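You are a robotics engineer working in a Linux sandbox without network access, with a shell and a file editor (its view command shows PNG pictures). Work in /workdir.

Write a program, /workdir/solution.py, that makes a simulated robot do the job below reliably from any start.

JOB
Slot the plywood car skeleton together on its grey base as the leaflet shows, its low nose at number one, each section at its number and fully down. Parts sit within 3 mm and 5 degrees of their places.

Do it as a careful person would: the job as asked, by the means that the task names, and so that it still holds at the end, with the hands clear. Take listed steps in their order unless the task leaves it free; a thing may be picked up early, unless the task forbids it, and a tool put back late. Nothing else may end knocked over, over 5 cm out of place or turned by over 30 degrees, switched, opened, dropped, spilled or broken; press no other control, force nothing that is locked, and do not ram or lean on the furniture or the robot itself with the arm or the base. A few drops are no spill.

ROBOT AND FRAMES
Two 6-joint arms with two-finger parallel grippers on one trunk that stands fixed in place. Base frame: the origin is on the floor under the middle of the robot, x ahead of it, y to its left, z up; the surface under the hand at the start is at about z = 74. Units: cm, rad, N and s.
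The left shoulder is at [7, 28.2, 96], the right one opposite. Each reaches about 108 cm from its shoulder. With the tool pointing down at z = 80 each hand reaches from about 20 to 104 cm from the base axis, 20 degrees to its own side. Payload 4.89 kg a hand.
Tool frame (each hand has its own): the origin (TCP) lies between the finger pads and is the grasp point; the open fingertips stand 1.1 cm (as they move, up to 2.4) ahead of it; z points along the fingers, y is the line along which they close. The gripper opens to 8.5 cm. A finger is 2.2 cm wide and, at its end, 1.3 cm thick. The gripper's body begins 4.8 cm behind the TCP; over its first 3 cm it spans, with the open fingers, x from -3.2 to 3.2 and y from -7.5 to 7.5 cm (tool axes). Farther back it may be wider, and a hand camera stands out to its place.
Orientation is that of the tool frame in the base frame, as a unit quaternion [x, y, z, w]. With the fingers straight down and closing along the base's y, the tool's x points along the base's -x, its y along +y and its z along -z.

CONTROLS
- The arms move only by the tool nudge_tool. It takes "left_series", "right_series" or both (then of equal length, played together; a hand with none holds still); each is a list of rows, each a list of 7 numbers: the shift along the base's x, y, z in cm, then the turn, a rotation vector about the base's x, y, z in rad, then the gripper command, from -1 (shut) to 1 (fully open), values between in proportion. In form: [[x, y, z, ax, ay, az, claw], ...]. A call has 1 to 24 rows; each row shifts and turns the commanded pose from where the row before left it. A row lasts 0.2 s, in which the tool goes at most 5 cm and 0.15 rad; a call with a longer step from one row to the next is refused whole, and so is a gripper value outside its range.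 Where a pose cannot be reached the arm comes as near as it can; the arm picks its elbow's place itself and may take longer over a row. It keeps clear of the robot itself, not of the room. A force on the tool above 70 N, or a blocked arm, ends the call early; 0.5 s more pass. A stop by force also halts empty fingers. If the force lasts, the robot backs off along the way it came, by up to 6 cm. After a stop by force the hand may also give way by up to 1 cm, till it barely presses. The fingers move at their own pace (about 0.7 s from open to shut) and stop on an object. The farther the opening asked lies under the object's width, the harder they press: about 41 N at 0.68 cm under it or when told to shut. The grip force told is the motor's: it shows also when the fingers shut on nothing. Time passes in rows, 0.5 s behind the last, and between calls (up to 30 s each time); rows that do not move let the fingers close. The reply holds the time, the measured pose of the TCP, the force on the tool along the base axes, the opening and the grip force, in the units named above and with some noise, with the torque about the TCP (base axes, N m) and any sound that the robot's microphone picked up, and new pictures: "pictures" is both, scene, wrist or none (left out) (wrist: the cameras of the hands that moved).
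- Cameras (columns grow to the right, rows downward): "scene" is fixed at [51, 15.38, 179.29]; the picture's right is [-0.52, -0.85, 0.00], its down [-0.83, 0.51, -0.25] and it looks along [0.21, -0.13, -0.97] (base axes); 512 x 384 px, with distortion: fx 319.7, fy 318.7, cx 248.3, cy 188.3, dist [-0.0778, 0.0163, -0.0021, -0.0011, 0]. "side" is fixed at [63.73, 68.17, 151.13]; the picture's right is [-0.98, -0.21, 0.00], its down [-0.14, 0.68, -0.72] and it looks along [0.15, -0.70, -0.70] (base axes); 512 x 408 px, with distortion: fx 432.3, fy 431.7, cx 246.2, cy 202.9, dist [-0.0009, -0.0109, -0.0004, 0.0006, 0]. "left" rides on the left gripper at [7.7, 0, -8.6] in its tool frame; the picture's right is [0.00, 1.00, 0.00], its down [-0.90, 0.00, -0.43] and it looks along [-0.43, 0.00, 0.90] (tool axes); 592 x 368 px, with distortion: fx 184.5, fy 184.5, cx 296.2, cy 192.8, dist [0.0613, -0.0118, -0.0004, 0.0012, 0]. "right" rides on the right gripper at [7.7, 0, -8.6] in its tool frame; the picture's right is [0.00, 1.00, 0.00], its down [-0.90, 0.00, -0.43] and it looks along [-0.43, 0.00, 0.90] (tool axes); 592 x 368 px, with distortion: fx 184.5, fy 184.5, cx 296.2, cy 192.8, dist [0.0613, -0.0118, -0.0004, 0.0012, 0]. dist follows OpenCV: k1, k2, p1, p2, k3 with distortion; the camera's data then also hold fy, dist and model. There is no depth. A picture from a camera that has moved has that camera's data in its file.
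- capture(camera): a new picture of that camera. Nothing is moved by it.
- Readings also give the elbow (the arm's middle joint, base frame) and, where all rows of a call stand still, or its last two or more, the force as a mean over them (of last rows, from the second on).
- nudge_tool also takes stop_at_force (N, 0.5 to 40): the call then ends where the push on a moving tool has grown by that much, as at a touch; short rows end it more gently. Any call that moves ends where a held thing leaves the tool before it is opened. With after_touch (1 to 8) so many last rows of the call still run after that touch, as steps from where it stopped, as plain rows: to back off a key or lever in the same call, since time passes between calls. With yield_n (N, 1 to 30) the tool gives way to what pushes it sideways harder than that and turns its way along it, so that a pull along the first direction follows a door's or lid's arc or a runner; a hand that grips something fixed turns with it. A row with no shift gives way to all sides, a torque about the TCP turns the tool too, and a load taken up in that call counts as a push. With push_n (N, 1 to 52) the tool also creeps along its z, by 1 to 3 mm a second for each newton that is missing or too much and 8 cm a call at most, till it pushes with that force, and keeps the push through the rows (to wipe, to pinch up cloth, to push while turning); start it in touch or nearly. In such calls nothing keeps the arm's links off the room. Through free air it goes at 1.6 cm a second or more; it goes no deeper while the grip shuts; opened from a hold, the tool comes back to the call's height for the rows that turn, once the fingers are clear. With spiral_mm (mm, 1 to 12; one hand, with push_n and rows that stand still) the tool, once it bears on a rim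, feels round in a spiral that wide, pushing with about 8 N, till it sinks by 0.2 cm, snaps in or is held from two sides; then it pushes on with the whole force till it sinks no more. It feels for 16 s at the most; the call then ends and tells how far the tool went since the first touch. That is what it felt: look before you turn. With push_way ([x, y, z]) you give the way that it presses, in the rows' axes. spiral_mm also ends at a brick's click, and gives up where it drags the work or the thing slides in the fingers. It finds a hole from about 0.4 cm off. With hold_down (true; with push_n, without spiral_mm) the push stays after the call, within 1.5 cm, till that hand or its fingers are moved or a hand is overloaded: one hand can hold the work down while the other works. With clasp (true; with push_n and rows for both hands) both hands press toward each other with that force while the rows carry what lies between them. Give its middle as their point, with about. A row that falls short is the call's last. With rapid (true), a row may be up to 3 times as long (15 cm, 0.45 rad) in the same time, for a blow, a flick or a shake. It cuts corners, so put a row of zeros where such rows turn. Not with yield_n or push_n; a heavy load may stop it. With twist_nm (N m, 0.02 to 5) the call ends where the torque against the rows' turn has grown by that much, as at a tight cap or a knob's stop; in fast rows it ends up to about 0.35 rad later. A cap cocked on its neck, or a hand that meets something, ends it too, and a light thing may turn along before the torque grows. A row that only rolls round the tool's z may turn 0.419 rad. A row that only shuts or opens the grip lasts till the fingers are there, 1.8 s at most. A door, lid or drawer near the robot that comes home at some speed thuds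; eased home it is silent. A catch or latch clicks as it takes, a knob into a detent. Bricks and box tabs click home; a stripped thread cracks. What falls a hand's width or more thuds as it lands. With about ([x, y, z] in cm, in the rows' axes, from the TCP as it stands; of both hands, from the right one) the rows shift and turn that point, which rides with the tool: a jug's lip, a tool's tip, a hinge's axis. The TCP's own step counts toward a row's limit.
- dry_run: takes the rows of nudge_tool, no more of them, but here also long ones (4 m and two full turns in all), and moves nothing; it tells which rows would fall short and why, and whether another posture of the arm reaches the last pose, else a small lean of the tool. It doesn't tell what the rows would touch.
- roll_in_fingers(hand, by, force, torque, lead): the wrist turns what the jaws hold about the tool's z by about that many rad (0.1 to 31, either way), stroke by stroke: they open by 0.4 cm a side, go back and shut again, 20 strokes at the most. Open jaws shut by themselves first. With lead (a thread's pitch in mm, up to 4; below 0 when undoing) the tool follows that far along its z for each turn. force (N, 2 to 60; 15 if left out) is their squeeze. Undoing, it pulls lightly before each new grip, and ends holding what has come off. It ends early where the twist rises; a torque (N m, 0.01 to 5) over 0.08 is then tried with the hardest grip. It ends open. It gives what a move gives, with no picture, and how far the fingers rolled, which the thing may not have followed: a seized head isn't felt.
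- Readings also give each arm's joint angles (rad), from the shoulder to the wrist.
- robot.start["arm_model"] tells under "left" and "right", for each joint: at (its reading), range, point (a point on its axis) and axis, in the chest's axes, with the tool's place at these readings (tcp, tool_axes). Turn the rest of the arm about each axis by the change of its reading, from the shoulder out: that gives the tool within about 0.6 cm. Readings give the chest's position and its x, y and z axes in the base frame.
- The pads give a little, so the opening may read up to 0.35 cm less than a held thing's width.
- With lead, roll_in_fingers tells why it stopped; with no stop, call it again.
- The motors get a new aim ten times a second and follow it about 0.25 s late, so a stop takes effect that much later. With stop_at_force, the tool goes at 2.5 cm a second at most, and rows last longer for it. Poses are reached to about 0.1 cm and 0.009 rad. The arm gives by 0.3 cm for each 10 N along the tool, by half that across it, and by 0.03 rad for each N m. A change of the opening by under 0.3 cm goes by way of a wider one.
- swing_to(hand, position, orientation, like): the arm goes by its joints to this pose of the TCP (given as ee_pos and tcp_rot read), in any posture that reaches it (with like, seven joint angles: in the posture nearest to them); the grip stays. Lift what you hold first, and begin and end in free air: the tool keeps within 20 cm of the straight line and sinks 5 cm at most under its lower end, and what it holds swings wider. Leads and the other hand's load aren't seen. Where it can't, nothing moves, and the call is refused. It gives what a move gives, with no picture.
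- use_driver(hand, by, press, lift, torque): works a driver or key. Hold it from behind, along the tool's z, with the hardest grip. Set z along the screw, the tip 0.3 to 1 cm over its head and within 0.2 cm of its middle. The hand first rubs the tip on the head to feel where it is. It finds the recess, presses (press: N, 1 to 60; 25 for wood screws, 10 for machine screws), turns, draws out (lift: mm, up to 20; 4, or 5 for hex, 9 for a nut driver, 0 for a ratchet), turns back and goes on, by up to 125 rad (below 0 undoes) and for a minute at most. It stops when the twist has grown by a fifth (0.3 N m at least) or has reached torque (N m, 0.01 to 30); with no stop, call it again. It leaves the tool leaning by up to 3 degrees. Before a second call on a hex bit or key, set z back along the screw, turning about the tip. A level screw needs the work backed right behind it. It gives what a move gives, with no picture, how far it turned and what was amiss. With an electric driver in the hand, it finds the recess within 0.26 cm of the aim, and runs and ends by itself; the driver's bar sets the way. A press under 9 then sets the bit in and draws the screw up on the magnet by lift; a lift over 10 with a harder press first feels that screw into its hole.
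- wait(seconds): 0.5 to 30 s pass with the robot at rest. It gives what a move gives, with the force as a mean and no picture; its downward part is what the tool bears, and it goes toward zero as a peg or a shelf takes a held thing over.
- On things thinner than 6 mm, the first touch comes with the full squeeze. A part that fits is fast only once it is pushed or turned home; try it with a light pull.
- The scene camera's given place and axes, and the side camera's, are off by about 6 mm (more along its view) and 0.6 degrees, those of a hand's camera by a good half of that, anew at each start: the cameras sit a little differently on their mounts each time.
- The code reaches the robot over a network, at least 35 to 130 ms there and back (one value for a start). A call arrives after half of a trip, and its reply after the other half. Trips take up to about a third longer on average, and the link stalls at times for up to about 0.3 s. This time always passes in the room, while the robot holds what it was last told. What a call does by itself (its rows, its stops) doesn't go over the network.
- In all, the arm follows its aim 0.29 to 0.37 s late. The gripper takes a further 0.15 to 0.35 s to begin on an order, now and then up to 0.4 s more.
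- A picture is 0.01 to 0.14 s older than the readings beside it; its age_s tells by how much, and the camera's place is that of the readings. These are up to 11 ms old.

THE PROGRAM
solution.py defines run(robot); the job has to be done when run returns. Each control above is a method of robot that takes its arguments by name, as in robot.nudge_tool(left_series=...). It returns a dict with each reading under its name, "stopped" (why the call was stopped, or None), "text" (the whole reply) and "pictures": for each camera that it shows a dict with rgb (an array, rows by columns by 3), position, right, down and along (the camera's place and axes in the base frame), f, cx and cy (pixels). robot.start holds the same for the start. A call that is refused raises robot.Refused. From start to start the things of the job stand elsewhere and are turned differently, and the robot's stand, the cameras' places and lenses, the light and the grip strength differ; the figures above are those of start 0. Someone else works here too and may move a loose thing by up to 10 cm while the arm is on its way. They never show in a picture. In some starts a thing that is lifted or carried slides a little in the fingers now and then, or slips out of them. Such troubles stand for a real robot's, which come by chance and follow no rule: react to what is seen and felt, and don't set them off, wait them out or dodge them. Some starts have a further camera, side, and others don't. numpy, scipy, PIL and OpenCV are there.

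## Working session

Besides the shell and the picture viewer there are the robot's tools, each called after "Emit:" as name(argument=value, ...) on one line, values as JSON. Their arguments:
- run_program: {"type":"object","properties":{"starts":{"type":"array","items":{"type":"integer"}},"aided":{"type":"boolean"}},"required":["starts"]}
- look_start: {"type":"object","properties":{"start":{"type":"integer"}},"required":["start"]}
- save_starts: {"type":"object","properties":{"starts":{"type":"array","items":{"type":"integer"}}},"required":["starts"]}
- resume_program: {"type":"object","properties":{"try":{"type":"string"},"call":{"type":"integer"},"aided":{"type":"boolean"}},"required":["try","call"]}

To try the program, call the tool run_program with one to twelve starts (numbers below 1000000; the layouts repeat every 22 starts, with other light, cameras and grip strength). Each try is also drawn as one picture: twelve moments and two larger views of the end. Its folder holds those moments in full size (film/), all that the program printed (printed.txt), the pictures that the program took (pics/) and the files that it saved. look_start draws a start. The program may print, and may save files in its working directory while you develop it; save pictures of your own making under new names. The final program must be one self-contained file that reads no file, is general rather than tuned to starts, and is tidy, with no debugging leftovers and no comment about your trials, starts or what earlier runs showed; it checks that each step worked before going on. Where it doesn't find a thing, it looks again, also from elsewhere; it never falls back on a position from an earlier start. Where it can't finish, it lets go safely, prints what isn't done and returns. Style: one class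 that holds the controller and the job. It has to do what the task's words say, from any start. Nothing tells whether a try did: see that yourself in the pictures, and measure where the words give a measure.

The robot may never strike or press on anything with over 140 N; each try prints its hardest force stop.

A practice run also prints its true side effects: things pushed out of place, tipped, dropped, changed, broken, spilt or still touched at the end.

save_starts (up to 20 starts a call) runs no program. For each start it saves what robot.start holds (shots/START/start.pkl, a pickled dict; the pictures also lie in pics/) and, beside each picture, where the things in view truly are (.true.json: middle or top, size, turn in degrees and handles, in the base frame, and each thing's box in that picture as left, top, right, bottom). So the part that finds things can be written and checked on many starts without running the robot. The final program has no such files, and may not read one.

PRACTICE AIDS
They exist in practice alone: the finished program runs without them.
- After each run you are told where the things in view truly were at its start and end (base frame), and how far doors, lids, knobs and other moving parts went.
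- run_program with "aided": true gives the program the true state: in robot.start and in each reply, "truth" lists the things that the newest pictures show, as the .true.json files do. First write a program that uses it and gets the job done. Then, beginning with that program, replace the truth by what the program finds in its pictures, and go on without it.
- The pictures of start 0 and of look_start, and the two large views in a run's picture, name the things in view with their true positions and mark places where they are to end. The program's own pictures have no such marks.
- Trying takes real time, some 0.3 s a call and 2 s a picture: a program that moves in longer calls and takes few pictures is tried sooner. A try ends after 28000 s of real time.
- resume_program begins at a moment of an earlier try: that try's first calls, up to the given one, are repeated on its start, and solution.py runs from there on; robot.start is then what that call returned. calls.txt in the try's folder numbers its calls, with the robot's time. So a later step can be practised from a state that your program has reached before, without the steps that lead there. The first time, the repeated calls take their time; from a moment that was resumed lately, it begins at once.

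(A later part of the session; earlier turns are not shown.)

```bash
cd /workdir; ls; wc -l src/*.py; cat mk.sh
```

```text
__pycache__
mk.sh
pics
runs
shots
solution.py
src
start0
w
  139 src/a_geo.py
  222 src/b_see.py
   82 src/c_kit.py
   51 src/collect.py
  107 src/d_wheel.py
  194 src/e_plate.py
  115 src/f_lost.py
  240 src/g_plan.py
  556 src/h_job.py
   97 src/z_dev.py
 1803 total
#!/bin/sh
# mk.sh [final]
cd /workdir
if [ "$1" = final ]; then cat src/[a-y]_*.py > solution.py; else cat src/[a-z]_*.py > solution.py; fi
python3 -m py_compile solution.py && wc -l solution.py
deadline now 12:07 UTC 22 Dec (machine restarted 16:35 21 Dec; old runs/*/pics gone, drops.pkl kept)
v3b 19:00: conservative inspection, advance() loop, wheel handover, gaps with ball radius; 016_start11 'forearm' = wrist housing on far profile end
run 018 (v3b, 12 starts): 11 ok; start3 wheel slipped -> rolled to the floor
```

```bash
cd /workdir; cat src/h_job.py
```

```text
# ------------------------------------------------------------------- the job

SAFE_LEVEL = 13.8
MOST_SETBACKS, MOST_STEPS = 8, 70
STILL = np.zeros(6)

# A lookout is the place of a hand's camera in the kit frame, with the tool's yaw and pitch.
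BASE_LOOKOUTS = {hand: [((-2, 26 * side, 22), -90 * side, 40), ((-3, 11 * side, 24), -90 * side, 0), ((-8, 6 * side, 22), 0, 0),
                        ((-4, -5 * side, 23), 90 * side, 0), ((-22, 0, 18), 0, 40)] for hand, side in SIDE.items()}
CAR_LOOKOUTS = [lookout for side in (1, -1) for lookout in (
    ((-20, 9 * side, 20), 0, 35), ((6, 10 * side, 27), 0, 0), ((19, 19 * side, 23), -130 * side, 0))]
RACK_LOOKOUTS = [((7, 42, 22), -90, 15), ((-6, 29, 26), 0, 10)]
WHEEL_LOOKOUTS = [((-4, 0, 23), 0, 40), ((-8, -28, 30), 0, 5), ((6, -26, 28), 0, 20), ((8, -48, 28), 90, 20)]
SPARE_LOOKOUTS = RACK_LOOKOUTS + [((18, 22, 28), 0, 10), ((18, -8, 28), 0, 10)]
# The yaw, elevation and pitch from which a lost plate is looked for, at first and after that.
BEARINGS = ([(-105, 55, 30), (-55, 50, 35), (0, 85, 0), (0, 48, 37), (55, 50, 35), (105, 55, 30)],
            [(-150, 68, 0), (-80, 38, 45), (80, 38, 45), (150, 68, 0)])


class SkeletonBuilder:
    """Drives both arms and builds the car. A step that goes wrong raises RuntimeError and is tried anew."""

    def __init__(self, robot):
        self.robot, self.readings = robot, robot.start
        chest = np.array(robot.start["chest position"])
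        self.arms = {hand: arm_geometry(robot.start["arm_model"][hand], chest) for hand in HANDS}
        self.gapes, self.loads = dict.fromkeys(HANDS, FULL_OPENING), dict.fromkeys(HANDS)
        self.kit, self.mounts = shift(75, 0, BASE_TOP), {}
        self.profiles = [make_profile("the far side profile", 1), make_profile("the near side profile", -1)]
        self.sections = [make_section(number) for number in range(1, len(SECTIONS) + 1)]
        self.pockets = [SimpleNamespace(name=f"the {'far' if x > CAR_X else 'near'} {'front' if y > 0 else 'rear'} wheel",
                                        seat=shift(x, y, RADIUS) @ LENGTHWISE, placed=False, setbacks=[])
                        for x, y in POCKETS]
        self.loose_wheels, self.failed_grips, self.in_doubt = [], [], False

    # moving

    def pose(self, hand):
        pose = shift(*self.readings[hand + "_ee_pos"])
        pose[:3, :3] = Rotation.from_quat(self.readings[hand + "_tcp_rot"]).as_matrix()
        return pose

    def opening(self, hand):
        return self.readings[hand + "_opening"]

    def holder(self):
        """The hand that holds something, if any."""
        return next((hand for hand in HANDS if self.loads[hand]), None)

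    def check_loads(self):
        for hand, load in self.loads.items():
            if load and self.opening(hand) < 0.15:
                load.pose, self.loads[hand] = self.pose(hand) @ load.held, None
                raise RuntimeError("it slipped out of the fingers")

    def play(self, hand, steps, **guard):
        """Runs steps (a shift and a turn each) and tells whether they ended at a touch."""
        claw = 2 * self.gapes[hand] / FULL_OPENING - 1
        rows = [np.append(np.round(step, 4), claw).tolist() for step in steps]
        for start in range(0, len(rows), 24):
            self.readings = self.robot.nudge_tool(**{hand + "_series": rows[start:start + 24]}, **guard)
            stopped = self.readings["stopped"]
            if stopped and "as much as was asked" not in stopped:
                self.readings = self.robot.wait(seconds=1.5)
                self.check_loads()
                raise RuntimeError(stopped)
            self.check_loads()
            if stopped:
                return True
        return False

    def follow(self, hand, poses):
        poses = [self.pose(hand)] + poses
        steps = [np.append(end[:3, 3] - start[:3, 3], rotvec(end @ inv(start))) for start, end in zip(poses, poses[1:])]
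        rows = [step / count for step in steps
                for count in [int(max(norm(step[:3]) / 4.95, norm(step[3:]) / 0.148)) + 1] for _ in range(count)]
        self.play(hand, rows + [STILL])

    def slide(self, hand, way, pace=1.0, **guard):
        """Shifts a hand without turning it, and tells whether that ended at a touch."""
        count = int(norm(way) / pace) + 1
        return self.play(hand, [np.append(np.divide(way, count), np.zeros(3))] * count, **guard)

    def set_fingers(self, hand, gape):
        if gape != self.gapes[hand]:
            self.gapes[hand] = gape
            self.play(hand, [STILL])

    def raised(self, hand, pose):
        """The pose lifted until the arm and its load clear everything on the table."""
        cloud = arm_cloud(self.arms[hand], pose, self.gapes[hand])
        lowest = np.min(cloud[:, 2] - cloud[:, 3])
        if load := self.loads[hand]:
            lowest = min(lowest, carry(pose @ load.held, load.points)[:, 2].min())
        return within_reach(self.arms[hand], shift(z=max(self.kit[2, 3] + SAFE_LEVEL - lowest, 0.0)) @ pose)

    def travel(self, hand, target, gape=None):
        """Goes up, and over everything on the table to a pose at or above the target."""
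        arm, start = self.arms[hand], self.pose(hand)
        step = 3.0 if self.loads[hand] else 4.5
        top = self.raised(hand, start)
        way = [within_reach(arm, pose) for pose in between(arm, start, shift(z=top[2, 3] - start[2, 3]) @ start, step)]
        if gape not in (None, self.gapes[hand]):
            if top[2, 3] > start[2, 3] + 0.5:
                self.follow(hand, way)
            way, self.gapes[hand] = [], gape
        way += [self.raised(hand, pose) for pose in between(arm, top, self.raised(hand, target), step, 0.14)]
        self.follow(hand, way)

    def park(self, hand):
        if norm(self.pose(hand) - parked(hand)) > 1.0:
            self.travel(hand, parked(hand), None if self.loads[hand] else FULL_OPENING)

    def make_room(self, hand, poses):
        """Parks the other hand unless it is well clear of the poses on its own side."""
        ends = (0, 0, 0), (0, 0, -24)
        idle = np.max(SIDE[hand] * carry(self.pose(OTHER[hand]), ends)[:, 1])
        if min(np.min(SIDE[hand] * carry(pose, ends)[:, 1]) for pose in poses) < idle + 13:
            self.park(OTHER[hand])

    def settle(self, hand, target, point, tolerance=0.07):
        """Brings the hand to a pose nearby, minding most where a point of the tool frame ends."""
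        for _ in range(3):
            if norm(rotvec(target @ inv(self.pose(hand)))) < 0.011:
                break
            self.follow(hand, between(self.arms[hand], self.pose(hand), target, 1.0, 0.05))
        for _ in range(4):
            miss = carry(target, point) - carry(self.pose(hand), point)
            if norm(miss[:2]) < tolerance and abs(miss[2]) < 0.2 + tolerance:
                break
            self.slide(hand, miss)

    def lower(self, hand, target, point, stride=8.0, pace=0.5, way=UP):
        """Goes down to a pose in stages, the last against a way, until it is there or touches; returns the height left."""
        height = carry(self.pose(hand), point)[2] - carry(target, point)[2]
        for left in [*np.arange(STANDOFF, height - 0.8, stride)[::-1], 0.0]:
            stage = within_reach(self.arms[hand], shift(*left * UP + min(left, STANDOFF) * (way - UP)) @ target)
            if self.slide(hand, carry(stage, point) - carry(self.pose(hand), point), pace, stop_at_force=5):
                break
        return carry(self.pose(hand), point)[2] - carry(target, point)[2]

    def feel_down(self, hand, goal, height):
        """Eases a load down to a height over its goal, giving way to what it meets; returns the height left."""
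        point, way = self.loads[hand].held[:3, 3], np.zeros(3)
        for _ in range(12):
            left = carry(self.pose(hand), point)[2] - goal[2, 3] - height
            if left < 0.06:
                break
            way[2] = -min(0.3, left)
            self.play(hand, [np.append(way, np.zeros(3)), STILL, STILL])
            force = np.array(self.readings[hand + "_mean force"])
            torque = 100 * np.array(self.readings[hand + "_ft_torque"]) - np.cross(self.pose(hand)[:3, :3] @ point, force)
            tipping = torque @ goal[:3, 1]
            way = np.clip(0.04 * np.sign(force) * np.maximum(np.abs(force) - 0.4, 0), -0.12, 0.12)
            way += 0.1 * np.sign(tipping) * (abs(tipping) > 25) * goal[:3, 0]
            if force[2] > 10:
                break
            if abs(tipping) > 45:
                self.slide(hand, way * (1, 1, 0) + 0.3 * UP)
                way = np.zeros(3)
        return carry(self.pose(hand), point)[2] - goal[2, 3] - height

    def shut_on(self, hand, thing, target, grip, width):
        """Shuts the fingers at a target; if they close on a thing of that width, it becomes the hand's load."""
        self.set_fingers(hand, 0.0)
        if 0.9 * width - 0.2 < self.opening(hand) < width + 0.3:
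            thing.held = shift(*(inv(self.pose(hand)) @ target)[:3, 3] * (1, 0, 1)) @ inv(grip)
            self.loads[hand] = thing
        return self.loads[hand] is thing

    def grasp(self, hand, thing, target, grip, width, way=UP):
        """Lowers the open fingers over a thing, shuts them on it and lifts it a little."""
        gape, thing.origin = self.gapes[hand], thing.pose
        if self.lower(hand, target, (0, 0, fingertips(width)), way=way) > 0.4:
            trouble = "the fingers met something on their way down"
        elif not self.shut_on(hand, thing, target, grip, width):
            trouble = "the fingers did not close on it"
        elif self.slide(hand, STANDOFF * UP, 0.5, stop_at_force=15):
            trouble = "it is caught on something"
        else:
            return
        self.failed_grips.append(target)
        self.release(hand, gape, STANDOFF * way)
        raise RuntimeError(trouble)

    def release(self, hand, gape, way):
        self.loads[hand] = None
        self.set_fingers(hand, min(gape, FULL_OPENING))
        self.slide(hand, way, 1.5)

    def put_back(self):
        """Sets what a hand still holds down where it came from."""
        if hand := self.holder():
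            load = self.loads[hand]
            target, point = load.origin @ inv(load.held), load.held[:3, 3]
            self.park(OTHER[hand])
            self.travel(hand, target)
            self.settle(hand, self.raised(hand, target), point)
            self.lower(hand, target, point)
            self.release(hand, self.opening(hand) + LETTING_GO, STANDOFF * way_out(target))

    def hand_over(self, holds, placing, measure):
        """Passes the load to the other hand, which takes it so that it can be set in; returns the goal for that.

        measure(views, guess, slack) gives the load's pose as the views show it, and how well they do.
        """
        giver = self.holder()
        taker, thing = OTHER[giver], self.loads[giver]
        plan = plan_handover(self.arms, giver, self.opening(giver), thing, holds, placing)
        if plan is None:
            raise RuntimeError("it cannot be set in as it is held")
        self.park(taker)
        self.travel(giver, plan.pose @ inv(thing.held))
        self.travel(taker, plan.pose @ plan.grip @ shift(z=-PASSING_STANDOFF), plan.gape)
        pose = self.pose(giver) @ thing.held
        for advance, slack in ((0.0, 1.5), (4.0, 0.6)):
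            pose, share = measure([self.look(camera) for camera in (*HANDS, "scene")], pose, slack)
            target = pose @ plan.grip
            self.settle(taker, target @ shift(z=-4.0), (0, 0, fingertips(plan.width)), 0.2)
            if np.max(share) < 0.45 or self.slide(taker, advance * target[:3, 2], 0.5, stop_at_force=5):
                break
        else:
            if self.shut_on(taker, thing, target, plan.grip, plan.width):
                self.release(giver, self.opening(giver) + LETTING_GO, -PASSING_STANDOFF * self.pose(giver)[:3, 2])
                self.park(giver)
                return plan.goal
        self.release(taker, plan.gape, -PASSING_STANDOFF * self.pose(taker)[:3, 2])
        raise RuntimeError("the other hand could not take it")

    # looking

    def look(self, camera):
        picture = self.robot.capture(camera=camera)["pictures"][camera]
        view = make_view(camera, picture, self.opening(camera) if camera in HANDS else None)
        view.pose = view.pose @ self.mounts.get(camera, np.eye(4))
        return view

    def look_from(self, hand, lookouts):
        views = []
        for lookout in lookouts:
            self.park(OTHER[hand])
            self.travel(hand, self.kit @ tool_pose(*lookout), FULL_OPENING)
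            views.append(self.look(hand))
        return views

    def look_around(self, lookouts):
        """Views from the lookouts, each taken by the hand that reaches it best."""
        def viewer(lookout):
            return max(HANDS, key=lambda hand: posture(self.arms[hand], self.kit @ tool_pose(*lookout))[0])

        hands = sorted(HANDS, key=lambda hand: -norm(self.pose(hand) - parked(hand)))
        return [view for hand in hands for view in self.look_from(hand, [each for each in lookouts if viewer(each) == hand])]

    def resting(self, without=None):
        return [plate for plate in self.profiles + self.sections if plate.resting and plate is not without]

    def screened(self, views, without=None):
        """The views, knowing what the plates at rest cover in them."""
        return [veiled(view, self.resting(without)) for view in views]

    def solids(self, without=None):
        seated = [self.kit @ pocket.seat for pocket in self.pockets if pocket.placed]
        return fixtures(self.kit) + self.resting(without) + [wheel_solid(wheel) for wheel in seated]

    def surroundings(self, without=None):
        return self.solids(without) + [wheel_solid(wheel) for wheel in self.loose_wheels]

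    def find_base(self):
        """Finds the base, and with its help how each camera truly sits; returns the views taken."""
        def overviews():
            yield self.look("scene")
            for each in HANDS:
                yield from self.look_from(each, [((-15, 10 * SIDE[each], 45), 0, 0)])

        for hand in HANDS:
            self.park(hand)
        for overview in overviews():
            score, kit = match_base(overview, self.kit, 45, range(0, 360, 5), 0.6)
            if score > 0.6:
                break
        else:
            raise RuntimeError("the base was not found")
        self.kit = kit
        left = self.look_from("left", BASE_LOOKOUTS["left"][::-1] + RACK_LOOKOUTS)
        right = self.look_from("right", BASE_LOOKOUTS["right"] + WHEEL_LOOKOUTS)
        rough = match_base(left[2], self.kit, 4, range(-4, 5), 0.2)[1]
        kit, mounts, shares = calibrate([overview] + left[:5] + right[:5], rough)
        if np.median(shares) < 0.6:
            raise RuntimeError("the base could not be measured")
        self.kit, self.mounts = kit, mounts
        return [altered(view, pose=view.pose @ mounts[view.camera]) for view in left + right + [overview]]

    def follow_base(self, views):
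        """Measures the base anew, since its board slides on the table when it is pushed."""
        views = self.screened(views)
        kit, sure = fit_base(views, self.kit)
        if not sure:
            matches = [match_base(view, self.kit, 12, range(-30, 31, 3), 0.3) for view in views]
            kit, sure = fit_base(views, max(matches, key=first)[1])
        if sure:
            for plate in self.resting():
                plate.pose = kit @ inv(self.kit) @ plate.pose
            self.kit = kit

    def find_wheels(self, views):
        """Finds the seated and the loose wheels; returns how many are accounted for.

        A wheel that was seen seated counts as gone only if its pocket looks empty and a loose one too many shows.
        """
        views, emptied = self.screened(views), []
        for pocket in self.pockets:
            pose, share = fit_wheel(views, self.kit @ pocket.seat, 0.6, 0.3, 0.02)
            if share > 0.55 and is_seated(pose, self.kit @ pocket.seat):
                pocket.placed = True
            elif pocket.placed:
                emptied.append((share, pocket))
        seated = [self.kit @ pocket.seat for pocket in self.pockets if pocket.placed]
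        fits = [fit_wheel(views, guess, 1.0, 0.5, 0.08) for guess in self.loose_wheels + spot_wheels(views, self.kit)]
        wheels = []
        for pose, share in sorted(fits, key=lambda fit: -fit[1]):
            if share > 0.75 and all(norm((pose - other)[:3, 3]) > 1.2 for other in seated + wheels):
                wheels.append(pose)
        for _, pocket in sorted(emptied, key=first)[:max(len(seated + wheels) - len(self.pockets), 0)]:
            pocket.placed = False
        empty = sum(not pocket.placed for pocket in self.pockets)
        self.loose_wheels = wheels[:empty]
        return len(self.pockets) - empty + len(self.loose_wheels)

    def find_plate(self, plate):
        """Looks from all round for a plate that is not where it was thought to be."""
        spot = np.clip(carry(inv(self.kit), plate.pose[:3, 3]), (-5, -25, 0), (24, 33, 0))
        views = []
        for bearings, enough in zip(BEARINGS, (0.72, 0.62)):
            views += self.look_around([(carry(turn("z", yaw) @ turn("y", rise), (-31, 0, 0)) + spot, yaw, pitch)
                                       for yaw, rise, pitch in bearings])
            self.follow_base(views)
            if self.check_plate(plate, views):
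                return
            score, pose = locate_plate(self.screened(views), self.kit, plate, self.resting())
            if score > enough:
                plate.pose, plate.resting = pose, True
                return
        raise RuntimeError("it was not found")

    def check_plate(self, plate, views):
        """Tells whether a plate shows at its place in the car, fully down."""
        goal = self.kit @ plate.seats[0]
        plate.placed = plate.resting = sits_at(self.screened(views, plate), plate, goal)
        plate.pose = goal if plate.placed else plate.pose
        return plate.placed

    def survey(self):
        views = self.find_base()
        holders = [[shift(x, 0, BOARD) @ turn("z", yaw) for yaw in (90, -90)] for x in PROFILE_HOLDERS]
        holders += [[shift(x, y, BOARD) @ LENGTHWISE for x, y in SECTION_HOLDERS]] * len(self.sections)
        matches = [(*match_crest(views[:-1] if plate.colour is None else views[5:7], plate, self.kit @ places), plate)
                   for plate, places in zip(self.profiles + self.sections, holders)]
        for score, pose, plate in sorted(matches, key=first, reverse=True):
            plate.pose, plate.home = pose, inv(self.kit) @ pose
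            plate.resting = score > 0.18 and all(norm((pose - other.pose)[:3, 3]) > 2.0 for other in self.resting(plate))
        self.find_wheels(views)

    def inspect(self):
        """Checks what has been built so far, and finds the wheels that are still loose."""
        wheels_in = all(pocket.placed for pocket in self.pockets)
        views = self.look_around(CAR_LOOKOUTS + ([] if wheels_in else WHEEL_LOOKOUTS[1:]))
        self.follow_base(views)
        for profile in self.profiles:
            if profile.placed and not self.sections[0].placed:
                self.check_plate(profile, views)
        if self.find_wheels(views) < len(self.pockets):
            self.find_wheels(views + self.look_around(SPARE_LOOKOUTS + (WHEEL_LOOKOUTS[1:] if wheels_in else [])))
        self.in_doubt = False

    # plates

    def take_plate(self, plate, goals):
        """Grips a plate and lifts it; returns the goal that suits the grip, or None."""
        plan = plan_plate(self.arms, self.surroundings(plate), plate, goals, self.failed_grips)
        plate.resting = False
        if plan is None:
            raise RuntimeError("the fingers cannot get at it")
        hand, pick = plan.hand, plate.pose @ plan.pick
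        standoff = shift(*STANDOFF * way_out(pick))
        self.make_room(hand, [pick, parked(OTHER[hand]) if plan.goal is None else plan.goal @ plan.grip])
        self.travel(hand, standoff @ pick, plan.gape)
        if plate.pose[2, 2] > 0.99:
            pose, shares = fit_standing([self.look(hand)], plate, plate.pose)
            if shares[0] < 0.5:
                raise RuntimeError("it was not where it had been")
            plate.pose, pick = pose, pose @ plan.pick
        self.settle(hand, self.raised(hand, standoff @ pick), (0, 0, fingertips(plan.width)), 0.4)
        self.grasp(hand, plate, pick, plan.grip, plan.width, way_out(pick))
        return plan.goal

    def watch_plate(self, hand, plate, searches):
        """Measures with the other hand's camera how a plate sits in a hand."""
        view = self.look(OTHER[hand])
        for search in searches:
            pose, shares = fit_facing(view, plate, self.pose(hand) @ plate.held, search)
            if shares[0] > 0.45:
                plate.held = inv(self.pose(hand)) @ pose
                return
        raise RuntimeError("it could not be seen in the hand")

    def insert(self, plate, goal):
        """Carries a plate over its goal, eases it down into its forks or slots and lets go of it."""
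        hand = self.holder()
        x, y, z = carry(inv(self.kit), goal[:3, 3])
        if plate.colour is None:
            lookout, mouth = ((x - 27, 0, 20), 0, 50), FORK_HEIGHT
        else:
            lookout = (x, y - 28 * SIDE[hand], 20), 90 * SIDE[hand], 50
            mouth = np.interp(y - 0.55 * np.sign(y + 1), self.profiles[0].xs, self.profiles[0].tops) - z
        entry = shift(z=mouth + 0.5) @ goal
        self.travel(hand, goal @ inv(plate.held))
        self.travel(OTHER[hand], self.kit @ tool_pose(*lookout), FULL_OPENING)
        self.watch_plate(hand, plate, (2.0, 4.0))
        self.settle(hand, self.raised(hand, goal @ inv(plate.held)), plate.held[:3, 3], 0.4)
        if self.lower(hand, entry @ inv(plate.held), plate.held[:3, 3]) > 0.4:
            raise RuntimeError("it met something on its way down")
        self.watch_plate(hand, plate, (0.8,))
        self.settle(hand, entry @ inv(plate.held), plate.held[:3, 3])
        if plate.colour is None and self.feel_down(hand, goal, 1.6) > 0.2:
            raise RuntimeError("it did not pass the stops")
        for _ in range(3):
            left = self.lower(hand, goal @ inv(plate.held), plate.held[:3, 3], 3.0, 0.4)
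            if left < 0.2 or plate.colour is None or self.feel_down(hand, goal, max(left - 1.0, 0.0)) > 0.3:
                break
        if left > 1.8:
            raise RuntimeError("it did not go down")
        plate.pose = goal
        self.release(hand, PLY_GAPE, 3.0 * UP)

    def place_plate(self, plate):
        hand, goals = self.holder(), list(self.kit @ plate.seats)
        placing = partial(plan_insertion, self.surroundings(plate), plate, goals)
        goal = placing(self.arms[hand], inv(plate.held))[1] if hand else self.take_plate(plate, goals)
        if goal is None:
            goal = self.hand_over(plate_passes(plate), placing, lambda views, *guess: fit_plate(views, plate, *guess))
            plate.origin = self.kit @ plate.home
        self.insert(plate, goal)
        if not self.check_plate(plate, [self.look(hand) for hand in HANDS]):
            raise RuntimeError("it does not sit in its place")

    # wheels

    def sight_wheel(self, hand, wheel, slack):
        pose, share = fit_wheel(self.screened([self.look(hand)]), wheel, slack, 0.03, 0.01)
        if share < 0.5:
            raise RuntimeError("it was not where it had been")
        return pose

    def take_wheel(self, seat):
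        plan = plan_wheel(self.arms, self.solids(), self.loose_wheels, seat, self.failed_grips)
        if plan is None:
            raise RuntimeError("no wheel was found within reach")
        hand, grip, hub = plan.hand, plan.grip, inv(plan.grip)[:3, 3]
        self.make_room(hand, [plan.frame @ grip, seat @ grip])
        self.travel(hand, plan.frame @ grip, plan.gape)
        wheel = self.sight_wheel(hand, plan.frame, 1.0)
        self.settle(hand, self.raised(hand, wheel @ grip), hub, 0.6)
        if self.slide(hand, carry(shift(z=5) @ wheel @ grip, hub) - carry(self.pose(hand), hub), 0.5, stop_at_force=5):
            self.failed_grips.append(wheel @ grip)
            raise RuntimeError("the fingers met something on their way down")
        wheel = self.sight_wheel(hand, wheel, 0.6)
        self.settle(hand, shift(z=5) @ wheel @ grip, hub, 0.25)
        self.grasp(hand, SimpleNamespace(pose=wheel, points=RADIUS * circle(12)[:, [0, 2, 1]]), wheel @ grip, grip, plan.width)
        self.loose_wheels = [other for other in self.loose_wheels if other is not plan.wheel]

    def watch_wheel(self, hand):
        """Measures with its own camera how a wheel sits in a hand."""
        wheel, share = fit_wheel(self.screened([self.look(hand)]), self.pose(hand) @ self.loads[hand].held, 0.8, 0.5, 0.15)
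        if share > 0.7:
            self.loads[hand].held = inv(self.pose(hand)) @ wheel

    def place_wheel(self, pocket):
        seat = self.kit @ pocket.seat
        if not self.holder():
            self.take_wheel(seat)
        wheel, placing = self.loads[self.holder()], partial(plan_seating, self.surroundings(), seat)
        goal = placing(self.arms[self.holder()], inv(wheel.held))[1]
        if goal is None:
            goal = self.hand_over(wheel_passes(), placing, partial(fit_wheel, rise=0.8, tilt=0.15))
            wheel.origin = shift(*(wheel.origin - goal)[:3, 3] + RADIUS * UP) @ goal
        hand = self.holder()
        self.travel(hand, goal @ inv(wheel.held))
        self.watch_wheel(hand)
        self.settle(hand, self.raised(hand, goal @ inv(wheel.held)), wheel.held[:3, 3], 0.3)
        if self.lower(hand, shift(z=1.2) @ goal @ inv(wheel.held), wheel.held[:3, 3], 12.0) > 0.4:
            raise RuntimeError("it met something on its way down")
        self.watch_wheel(hand)
        self.settle(hand, shift(z=1.2) @ goal @ inv(wheel.held), wheel.held[:3, 3], 0.1)
        if self.feel_down(hand, goal, 0.0) > 0.25:
            raise RuntimeError("it did not go down")
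        self.release(hand, WHEEL_RELEASE, 4.0 * UP)
        pocket.placed = is_seated(self.sight_wheel(hand, goal, 0.6), seat)
        if not pocket.placed:
            raise RuntimeError("it does not sit in its pocket")

    # the whole

    def attempt(self, step, *arguments):
        """Runs a step; returns what went wrong in it, or None."""
        try:
            step(*arguments)
        except (RuntimeError, self.robot.Refused) as setback:
            self.in_doubt = True
            return str(setback)

    def persist(self, step, *arguments):
        """Runs a step until it works, a few times at the most, and tells whether it did."""
        return any(self.attempt(step, *arguments) is None for _ in range(3))

    def advance(self, stage, part):
        """Does the next thing that a part needs. The car is looked over after a setback, and between the stages."""
        if self.holder() and len(part.setbacks) % 3 == 0:
            self.put_back()
        elif not self.holder() and stage is not self.pockets and not part.resting:
            self.find_plate(part)
        elif not self.holder() and self.in_doubt:
            self.inspect()
        else:
            self.place_wheel(part) if stage is self.pockets else self.place_plate(part)
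            self.in_doubt = all(each.placed for each in stage)

    def unfinished(self):
        """The parts that are not in place, each with its stage, in the leaflet's order."""
        return [(stage, part) for stage in (self.profiles, self.pockets, self.sections) for part in stage if not part.placed]

    def assemble(self):
        for _ in range(MOST_STEPS):
            if not self.unfinished():
                return
            stage, part = self.unfinished()[0]
            if setback := self.attempt(self.advance, stage, part):
                part.setbacks.append(setback)
                if len(part.setbacks) == MOST_SETBACKS:
                    return

    def build(self):
        if self.persist(self.survey):
            self.assemble()
        else:
            print("The base was not found.")
        self.persist(self.put_back)
        for hand in HANDS:
            self.persist(self.park, hand)
        for _, part in self.unfinished():
            print(f"Not done: {part.name} is not in place.", *(f"Last try: {last}." for last in part.setbacks[-1:]))


def run(robot):
    SkeletonBuilder(robot).build()
```

```bash
cd /workdir; cat src/a_geo.py src/b_see.py
```

```text
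"""Slots the plywood car skeleton together on its grey base.

Poses are 4 x 4 matrices, lengths are in cm. The kit frame has its origin in the
middle of the grey plate's top, x away from the numbers, y toward number one.
A plate's frame is at the middle of its foot, x along it, y through it, z up.
A wheel's frame is at its centre, y along its axle.
"""
from functools import lru_cache, partial
from itertools import product
from operator import itemgetter
from types import SimpleNamespace

import cv2
import numpy as np
from scipy.ndimage import gaussian_filter
from scipy.spatial.distance import cdist
from scipy.spatial.transform import Rotation

inv = np.linalg.inv
norm = np.linalg.norm
first = itemgetter(0)


# ------------------------------------------------------------------ geometry

def shift(x=0.0, y=0.0, z=0.0):
    pose = np.eye(4)
    pose[:3, 3] = x, y, z
    return pose


def twist(rotvec):
    pose = np.eye(4)
    pose[:3, :3] = cv2.Rodrigues(np.asarray(rotvec, float))[0]
    return pose


def turn(axis, degrees):
    return twist(np.radians(degrees) * np.eye(3)["xyz".index(axis)])


def rotvec(pose):
    return Rotation.from_matrix(pose[:3, :3]).as_rotvec()


def carry(pose, points):
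    """The points of a frame, in the frame that the pose is given in."""
    return np.asarray(points, float) @ pose[:3, :3].T + pose[:3, 3]


def unit(vectors):
    return vectors / np.maximum(norm(vectors, axis=-1, keepdims=True), 1e-9)


def spun(pose, vector):
    """The pose turned about its own origin by a rotation vector in base axes."""
    result = twist(vector) @ pose
    result[:3, 3] = pose[:3, 3]
    return result


def altered(record, **changes):
    return SimpleNamespace(**{**vars(record), **changes})


DOWN = turn("y", 180)
UP = np.array([0.0, 0.0, 1.0])
HANDS = ("left", "right")
OTHER = {"left": "right", "right": "left"}
SIDE = {"left": 1, "right": -1}


# ---------------------------------------------------------------- the robot

FULL_OPENING = 8.5
CAMERA_PLACE = np.array([7.7, 0.0, -8.6])
CAMERA_SLANT = 25.5
ARM_RADIUS = 7.0


def arm_geometry(model, chest):
    """The few lengths that decide what an arm reaches."""
    points, axes = np.array(model["point"]), np.array(model["axis"])
    across = axes[1]
    forward = (points[6] - points[5]) @ axes[5]
    wrist = points[5] + forward * axes[5]
    links = [points[3] - points[1], points[4] - points[3]]
    tool = np.array(model["tcp"]) - wrist
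    return SimpleNamespace(
        shoulder=points[0] + chest, offset=(wrist - points[0]) @ across,
        length=sum(norm(link - (link @ across) * across) for link in links),
        wrist=abs(forward), tool=norm(tool), roll=model["range"][6][1],
        branch=np.sign(forward * np.cross(across, tool) @ axes[5]))


def posture(arm, pose):
    """How much reach is to spare at a pose (below 0: none), the last joint's turn, and the wrist's three joints."""
    ahead = pose[:3, 2]
    wrist = pose[:3, 3] - arm.tool * ahead - arm.shoulder
    radius = max(np.hypot(wrist[0], wrist[1]), 30.0)
    heading = np.arctan2(wrist[1], wrist[0]) - np.arcsin(arm.offset / radius)
    nx, ny = -np.sin(heading), np.cos(heading)
    link = arm.branch * np.array([ny * ahead[2], -nx * ahead[2], nx * ahead[1] - ny * ahead[0]])
    bend = norm(link)
    link /= max(bend, 1e-9)
    roll = np.arctan2(link @ pose[:3, 1], -link @ pose[:3, 0])
    joints = wrist, wrist - arm.wrist * link, wrist - arm.wrist * link - arm.offset * np.array([nx, ny, 0.0])
    span = norm(joints[2])
    spare = min(arm.length - span, span - 25.0, 40 * (bend - 0.3), 40 * (arm.roll - 0.12 - abs(roll)))
    return spare, roll, joints


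def split_turn(pose):
    """A tool pose as a lean (rotation vector) after a turn about the vertical."""
    axis = np.cross(-UP, pose[:3, 2])
    lean = unit(axis) * np.arctan2(norm(axis), -pose[2, 2])
    upright = twist(-lean) @ pose
    return lean, np.arctan2(-upright[1, 0], -upright[0, 0])


def between(arm, start, end, step=3.0, angle=0.1):
    """Poses along a straight line, turning the way round that the last joint allows."""
    (lean0, yaw0), (lean1, yaw1) = split_turn(start), split_turn(end)
    roll = posture(arm, start)[1] - posture(arm, end)[1]
    yaw = roll + (yaw1 - yaw0 - roll + np.pi) % (2 * np.pi) - np.pi
    way = end[:3, 3] - start[:3, 3]
    count = int(max(norm(way) / step, (abs(yaw) + norm(lean1 - lean0)) / angle)) + 1
    return [shift(*(start[:3, 3] + t * way)) @ twist(lean0 + t * (lean1 - lean0))
            @ twist((yaw0 + t * yaw) * UP) @ DOWN for t in np.arange(1, count + 1) / count]


def fingertips(opening):
    """How far the fingertips stand ahead of the TCP."""
    return np.sqrt(5.72 ** 2 - (opening / 2 - 0.55) ** 2) - 3.3


def tool_pose(camera, yaw, pitch):
    """The tool pose that puts the hand's camera at a place, the fingers raised by pitch."""
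    return shift(*camera) @ turn("z", yaw) @ turn("y", -pitch) @ DOWN @ shift(*-CAMERA_PLACE)


def gripper_boxes(opening):
    """The hand as boxes in the tool frame, each as two opposite corners; the first ten are the fingers."""
    tip, pad = fingertips(opening), opening / 2
    knuckle = np.interp(opening, (2.0, 5.0), (-0.3, -2.2))
    finger = [((-1.1, pad, tip - 3.8), (1.1, pad + 0.7, tip)),
              ((-1.1, pad + 0.7, tip - 3.8), (1.1, pad + 1.3, tip - 0.6)),
              ((-1.5, pad + 0.7, -4.8), (1.5, pad + 3.65, knuckle)),
              ((-2.0, pad + 0.7, -4.8), (2.0, pad + 3.65, knuckle - 1.5)),
              ((-2.0, 5.7, -7.7), (2.0, 7.5, -3.6))]
    body = [((-2.0, -5.7, -7.7), (2.0, 5.7, -4.8)), ((-5.0, -1.5, -13.0), (-2.7, 1.5, -7.2)),
            ((-4.2, -4.5, -17.0), (4.2, 4.5, -7.7)), ((5.4, -2.6, -12.0), (10.2, 2.6, -7.0)),
            ((-5.5, -5.5, -29.0), (5.5, 5.5, -17.0))]
    return np.concatenate([finger, np.multiply(finger, (1, -1, 1)), body])


@lru_cache
def gripper_points(opening):
    """Points that outline the hand, and the extra room that each should have."""
    points, room = [], []
    for index, box in enumerate(gripper_boxes(opening)):
        spacing, sides, extra = (0.45, 2, 0.0) if index < 10 else (1.6, 1, 0.5)
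        grid = np.array(list(product(*(np.linspace(a, b, int(abs(b - a) / spacing) + 2) for a, b in box.T))))
        points.append(grid[np.isclose(grid[:, None], box).any(1).sum(1) >= sides])
        room += [extra] * len(points[-1])
    return np.concatenate(points), np.array(room)


def hand_cloud(pose, opening):
    """The hand at a pose as a cloud of balls: rows of a centre and a radius."""
    points, room = gripper_points(round(opening, 1))
    return np.c_[carry(pose, points), room]


def arm_cloud(arm, pose, opening):
    """The hand with its wrist and half of its forearm, as a cloud of balls."""
    outer, middle, inner = posture(arm, pose)[2]
    bulge = np.sqrt(max(arm.length ** 2 - inner @ inner, 0.0)) * unit(np.cross(np.cross(inner, UP), inner))
    links = np.linspace([outer, middle, inner], [middle, inner, (3 * inner + bulge) / 4], 5).reshape(-1, 3)
    return np.r_[hand_cloud(pose, opening), np.c_[arm.shoulder + links, np.full(len(links), ARM_RADIUS)]]


def within_reach(arm, pose):
    """The pose, drawn toward the shoulder as far as the arm's reach demands."""
    inward = unit((arm.shoulder - pose[:3, 3]) * (1, 1, 0))
    drawn = (shift(*way * inward) @ pose for way in np.arange(0, 15, 0.1))
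    return next((near for near in drawn if posture(arm, near)[0] >= 0.1), pose)


# ------------------------------------------------------------------ pictures

FAR = 1000.0


def make_view(camera, picture, opening=None):
    """A picture with its camera; for a hand's camera the fingers are masked out."""
    pose = shift(*picture["position"])
    axes = np.transpose([picture["right"], picture["down"], picture["along"]])
    pose[:3, :3] = Rotation.from_matrix(axes).as_matrix()
    view = SimpleNamespace(
        camera=camera, pose=pose, image=picture["rgb"].astype(np.float32),
        focal=np.array([picture["f"], picture.get("fy", picture["f"])]),
        centre=np.array([picture["cx"], picture["cy"]]), dist=picture.get("dist", np.zeros(5)))
    free = np.zeros(view.image.shape[:2], np.uint8)
    free[2:-2, 2:-2] = 1
    if opening is not None:
        lens = shift(*CAMERA_PLACE) @ turn("y", -CAMERA_SLANT) @ turn("z", 90)
        for box in gripper_boxes(opening)[:11]:
            corners = carry(inv(lens), list(product(*box.T)))
            cv2.fillConvexPoly(free, cv2.convexHull(pixels(view, corners).astype(np.int32)), 0)
        free = cv2.erode(free, np.ones((9, 9), np.uint8))
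    view.free, view.depth = free.astype(np.float32), np.full(free.shape, FAR, np.float32)
    return view


def pixels(view, points):
    """Where points given in the camera's frame show in its picture."""
    flat = points[..., :2] / np.maximum(points[..., 2:], 0.45 * norm(points[..., :2], axis=-1, keepdims=True) + 1e-6)
    x, y = flat[..., 0], flat[..., 1]
    k1, k2, p1, p2, k3 = view.dist
    r2 = x * x + y * y
    gain = 1 + r2 * (k1 + r2 * (k2 + r2 * k3))
    bent = np.stack([x * gain + 2 * p1 * x * y + p2 * (r2 + 2 * x * x),
                     y * gain + 2 * p2 * x * y + p1 * (r2 + 2 * y * y)], -1)
    return bent * view.focal + view.centre


def sample(image, places, border=cv2.BORDER_CONSTANT):
    """The image's values at pixel places, which may come in any shape."""
    flat = places.reshape(-1, 2).astype(np.float32)
    table = np.resize(flat, (len(flat) // 1024 + 1, 1024, 2))
    values = cv2.remap(image, table, None, cv2.INTER_LINEAR, borderMode=border)
    return values.reshape((-1,) + image.shape[2:])[:len(flat)].reshape(places.shape[:-1] + image.shape[2:])


def in_sight(view, places, ranges):
    """Whether nothing known covers what lies at these pixel places and ranges."""
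    return (sample(view.free, places) > 0.9) & (sample(view.depth, places) > ranges - 0.6)


def look_up(view, points):
    """The colours that a view shows at places in the base frame, and whether it shows them."""
    local = carry(inv(view.pose), points)
    places = pixels(view, local)
    return sample(view.image, places), in_sight(view, places, norm(local, axis=-1))


def depth_map(view, points, spread):
    """For each pixel, the range of the nearest of the points that show within a square around it."""
    local = carry(inv(view.pose), np.reshape(points, (-1, 3)))
    columns, rows = np.round(pixels(view, local)).astype(int).T + 1
    depth = np.full(np.add(view.free.shape, 2), FAR, np.float32)
    np.minimum.at(depth, (rows.clip(0, depth.shape[0] - 1), columns.clip(0, depth.shape[1] - 1)), norm(local, axis=1))
    return cv2.erode(depth[1:-1, 1:-1], np.ones((spread, spread)))


def veiled(view, plates):
    """The view with the plates standing in the way of what lies behind them."""
    faces = [carry(plate.pose, plate.face) for plate in plates] + [np.zeros((0, 3))]
    return altered(view, depth=depth_map(view, np.concatenate(faces), 5))


def lattice(xs, ys, z=0.0):
    return np.stack(np.meshgrid(xs, ys, [z], indexing="ij"), -1)[:, :, 0].astype(float)


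def circle(count):
    angles = np.arange(count) * 2 * np.pi / count
    return np.stack([np.cos(angles), np.sin(angles), 0 * angles], -1)


def chroma(colours):
    return colours - np.mean(colours, axis=-1, keepdims=True)


def edge_points(points, along, outward, step=(0, 0, 0)):
    """Points of an outline with its direction, its outside and the colour step met going out.

    A step of zero stands for any change of colour.
    """
    return np.stack(np.broadcast_arrays(points, along, outward, unit(np.asarray(step, float))), 1)


def find_edges(view, seen_as, edges, reach):
    """Looks across each point of an outline for the edge; seen_as is its frame in the camera's."""
    points, along, outward, step = edges.transpose(1, 0, 2)
    local = carry(seen_as, points)
    places = pixels(view, local)
    normals = unit(pixels(view, carry(seen_as, points + 0.01 * along)) - places)[:, ::-1] * (1, -1)
    outside = pixels(view, carry(seen_as, points + 0.01 * outward)) - places
    normals *= np.sign(np.sum(normals * outside, 1, keepdims=True))
    span = np.maximum(reach * view.focal[0] / np.maximum(local[:, 2:], 1.0), 1.5)
    offsets = np.arange(-np.ceil(span.max()) - 1, np.ceil(span.max()) + 1.1, 0.5)
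    line = places[:, None] + normals[:, None] * offsets[:, None]
    rise = sample(view.image, line + normals[:, None]) - sample(view.image, line - normals[:, None])
    strength = np.where(step.any(1)[:, None], np.einsum("nsc,nc->ns", rise, step), norm(rise, axis=2))
    peak = (strength >= np.roll(strength, 1, 1)) & (strength >= np.roll(strength, -1, 1))
    rank = peak * strength * (np.abs(offsets) <= span) * (1 - 0.4 * (offsets / span) ** 2)
    best, rows = np.clip(rank.argmax(1), 2, len(offsets) - 3), np.arange(len(points))
    before, top, after = (strength[rows, best + k] for k in (-2, 0, 2))
    offset = offsets[best] + np.clip(0.5 * (after - before) / np.maximum(2 * top - before - after, 1e-3), -0.5, 0.5)
    shown = (in_sight(view, line, norm(local, axis=1, keepdims=True)) | (np.abs(offsets) > span + 1)).all(1)
    light = np.clip(sample(view.image, places).mean(1) / 100, 0.4, 1.0)
    weight = shown * np.clip((rank[rows, best] / light - 4) / 16, 0, 1)
    return SimpleNamespace(points=points, places=places + normals * offset[:, None], normals=normals,
                           weight=weight, shown=shown, span=span[:, 0])


def fit_edges(views, outline, placing, spread, reaches):
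    """Fits parameters so that an outline lies on the edges in the views.

    placing(params, view) is the outline's frame in that camera's, outline(eye) gives the
    edges seen from a place in that frame, spread is how far each parameter may be off.
    Returns the parameters and, for each view, the share of the shown outline that fits.
    """
    params, spread = np.zeros(len(spread)), np.asarray(spread, float)
    for reach in reaches:
        frames = [placing(params, view) for view in views]
        found = [find_edges(view, frame, outline(inv(frame)[:3, 3]), reach) for view, frame in zip(views, frames)]

        def misses(values):
            return [np.sum((pixels(view, carry(placing(values, view), edge.points)) - edge.places) * edge.normals, 1)
                    for view, edge in zip(views, found)]

        weight = np.concatenate([edge.weight for edge in found])
        scale = np.concatenate([0.25 * edge.span for edge in found])
        miss = np.concatenate(misses(params))
        slopes = np.transpose([np.concatenate(misses(params + change)) - miss
                               for change in 0.01 * np.diag(spread)]) / 0.01
        change = np.zeros(len(spread))
        for loose in (4, 2, 1.5, 1, 1, 1):
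            trust = weight / (1 + ((miss + slopes @ change) / (loose * scale)) ** 2) ** 2
            change = -np.linalg.solve((slopes.T * trust) @ slopes + np.eye(len(spread)),
                                      (slopes.T * trust) @ miss + params / spread)
        params = params + change * spread
    shares = [np.sum((edge.weight > 0.3) & (np.abs(miss) < 0.7)) / max(edge.shown.sum(), 0.3 * len(miss), 1)
              for edge, miss in zip(found, misses(params))]
    return params, np.array(shares)


def mean_of_best(shares, count):
    return np.sort(shares)[-count:].mean()


def nudged(values):
    """The pose made of three shifts and a rotation vector."""
    return shift(*values[:3]) @ twist(values[3:6])


def fit_pose(views, outline, guess, spread, reaches, height=0.0):
    """The pose near a guess that fits an outline to the views, and the share of it that fits in each.

    spread is how far the guess may be off along and about its own axes, taken at a height over its origin.
    """
    free = np.eye(6)[np.flatnonzero(spread)]

    def pose(params):
        return guess @ shift(z=height) @ nudged(params @ free) @ shift(z=-height)

    params, shares = fit_edges(views, outline, lambda params, view: inv(view.pose) @ pose(params), free @ spread, reaches)
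    return pose(params), shares
```

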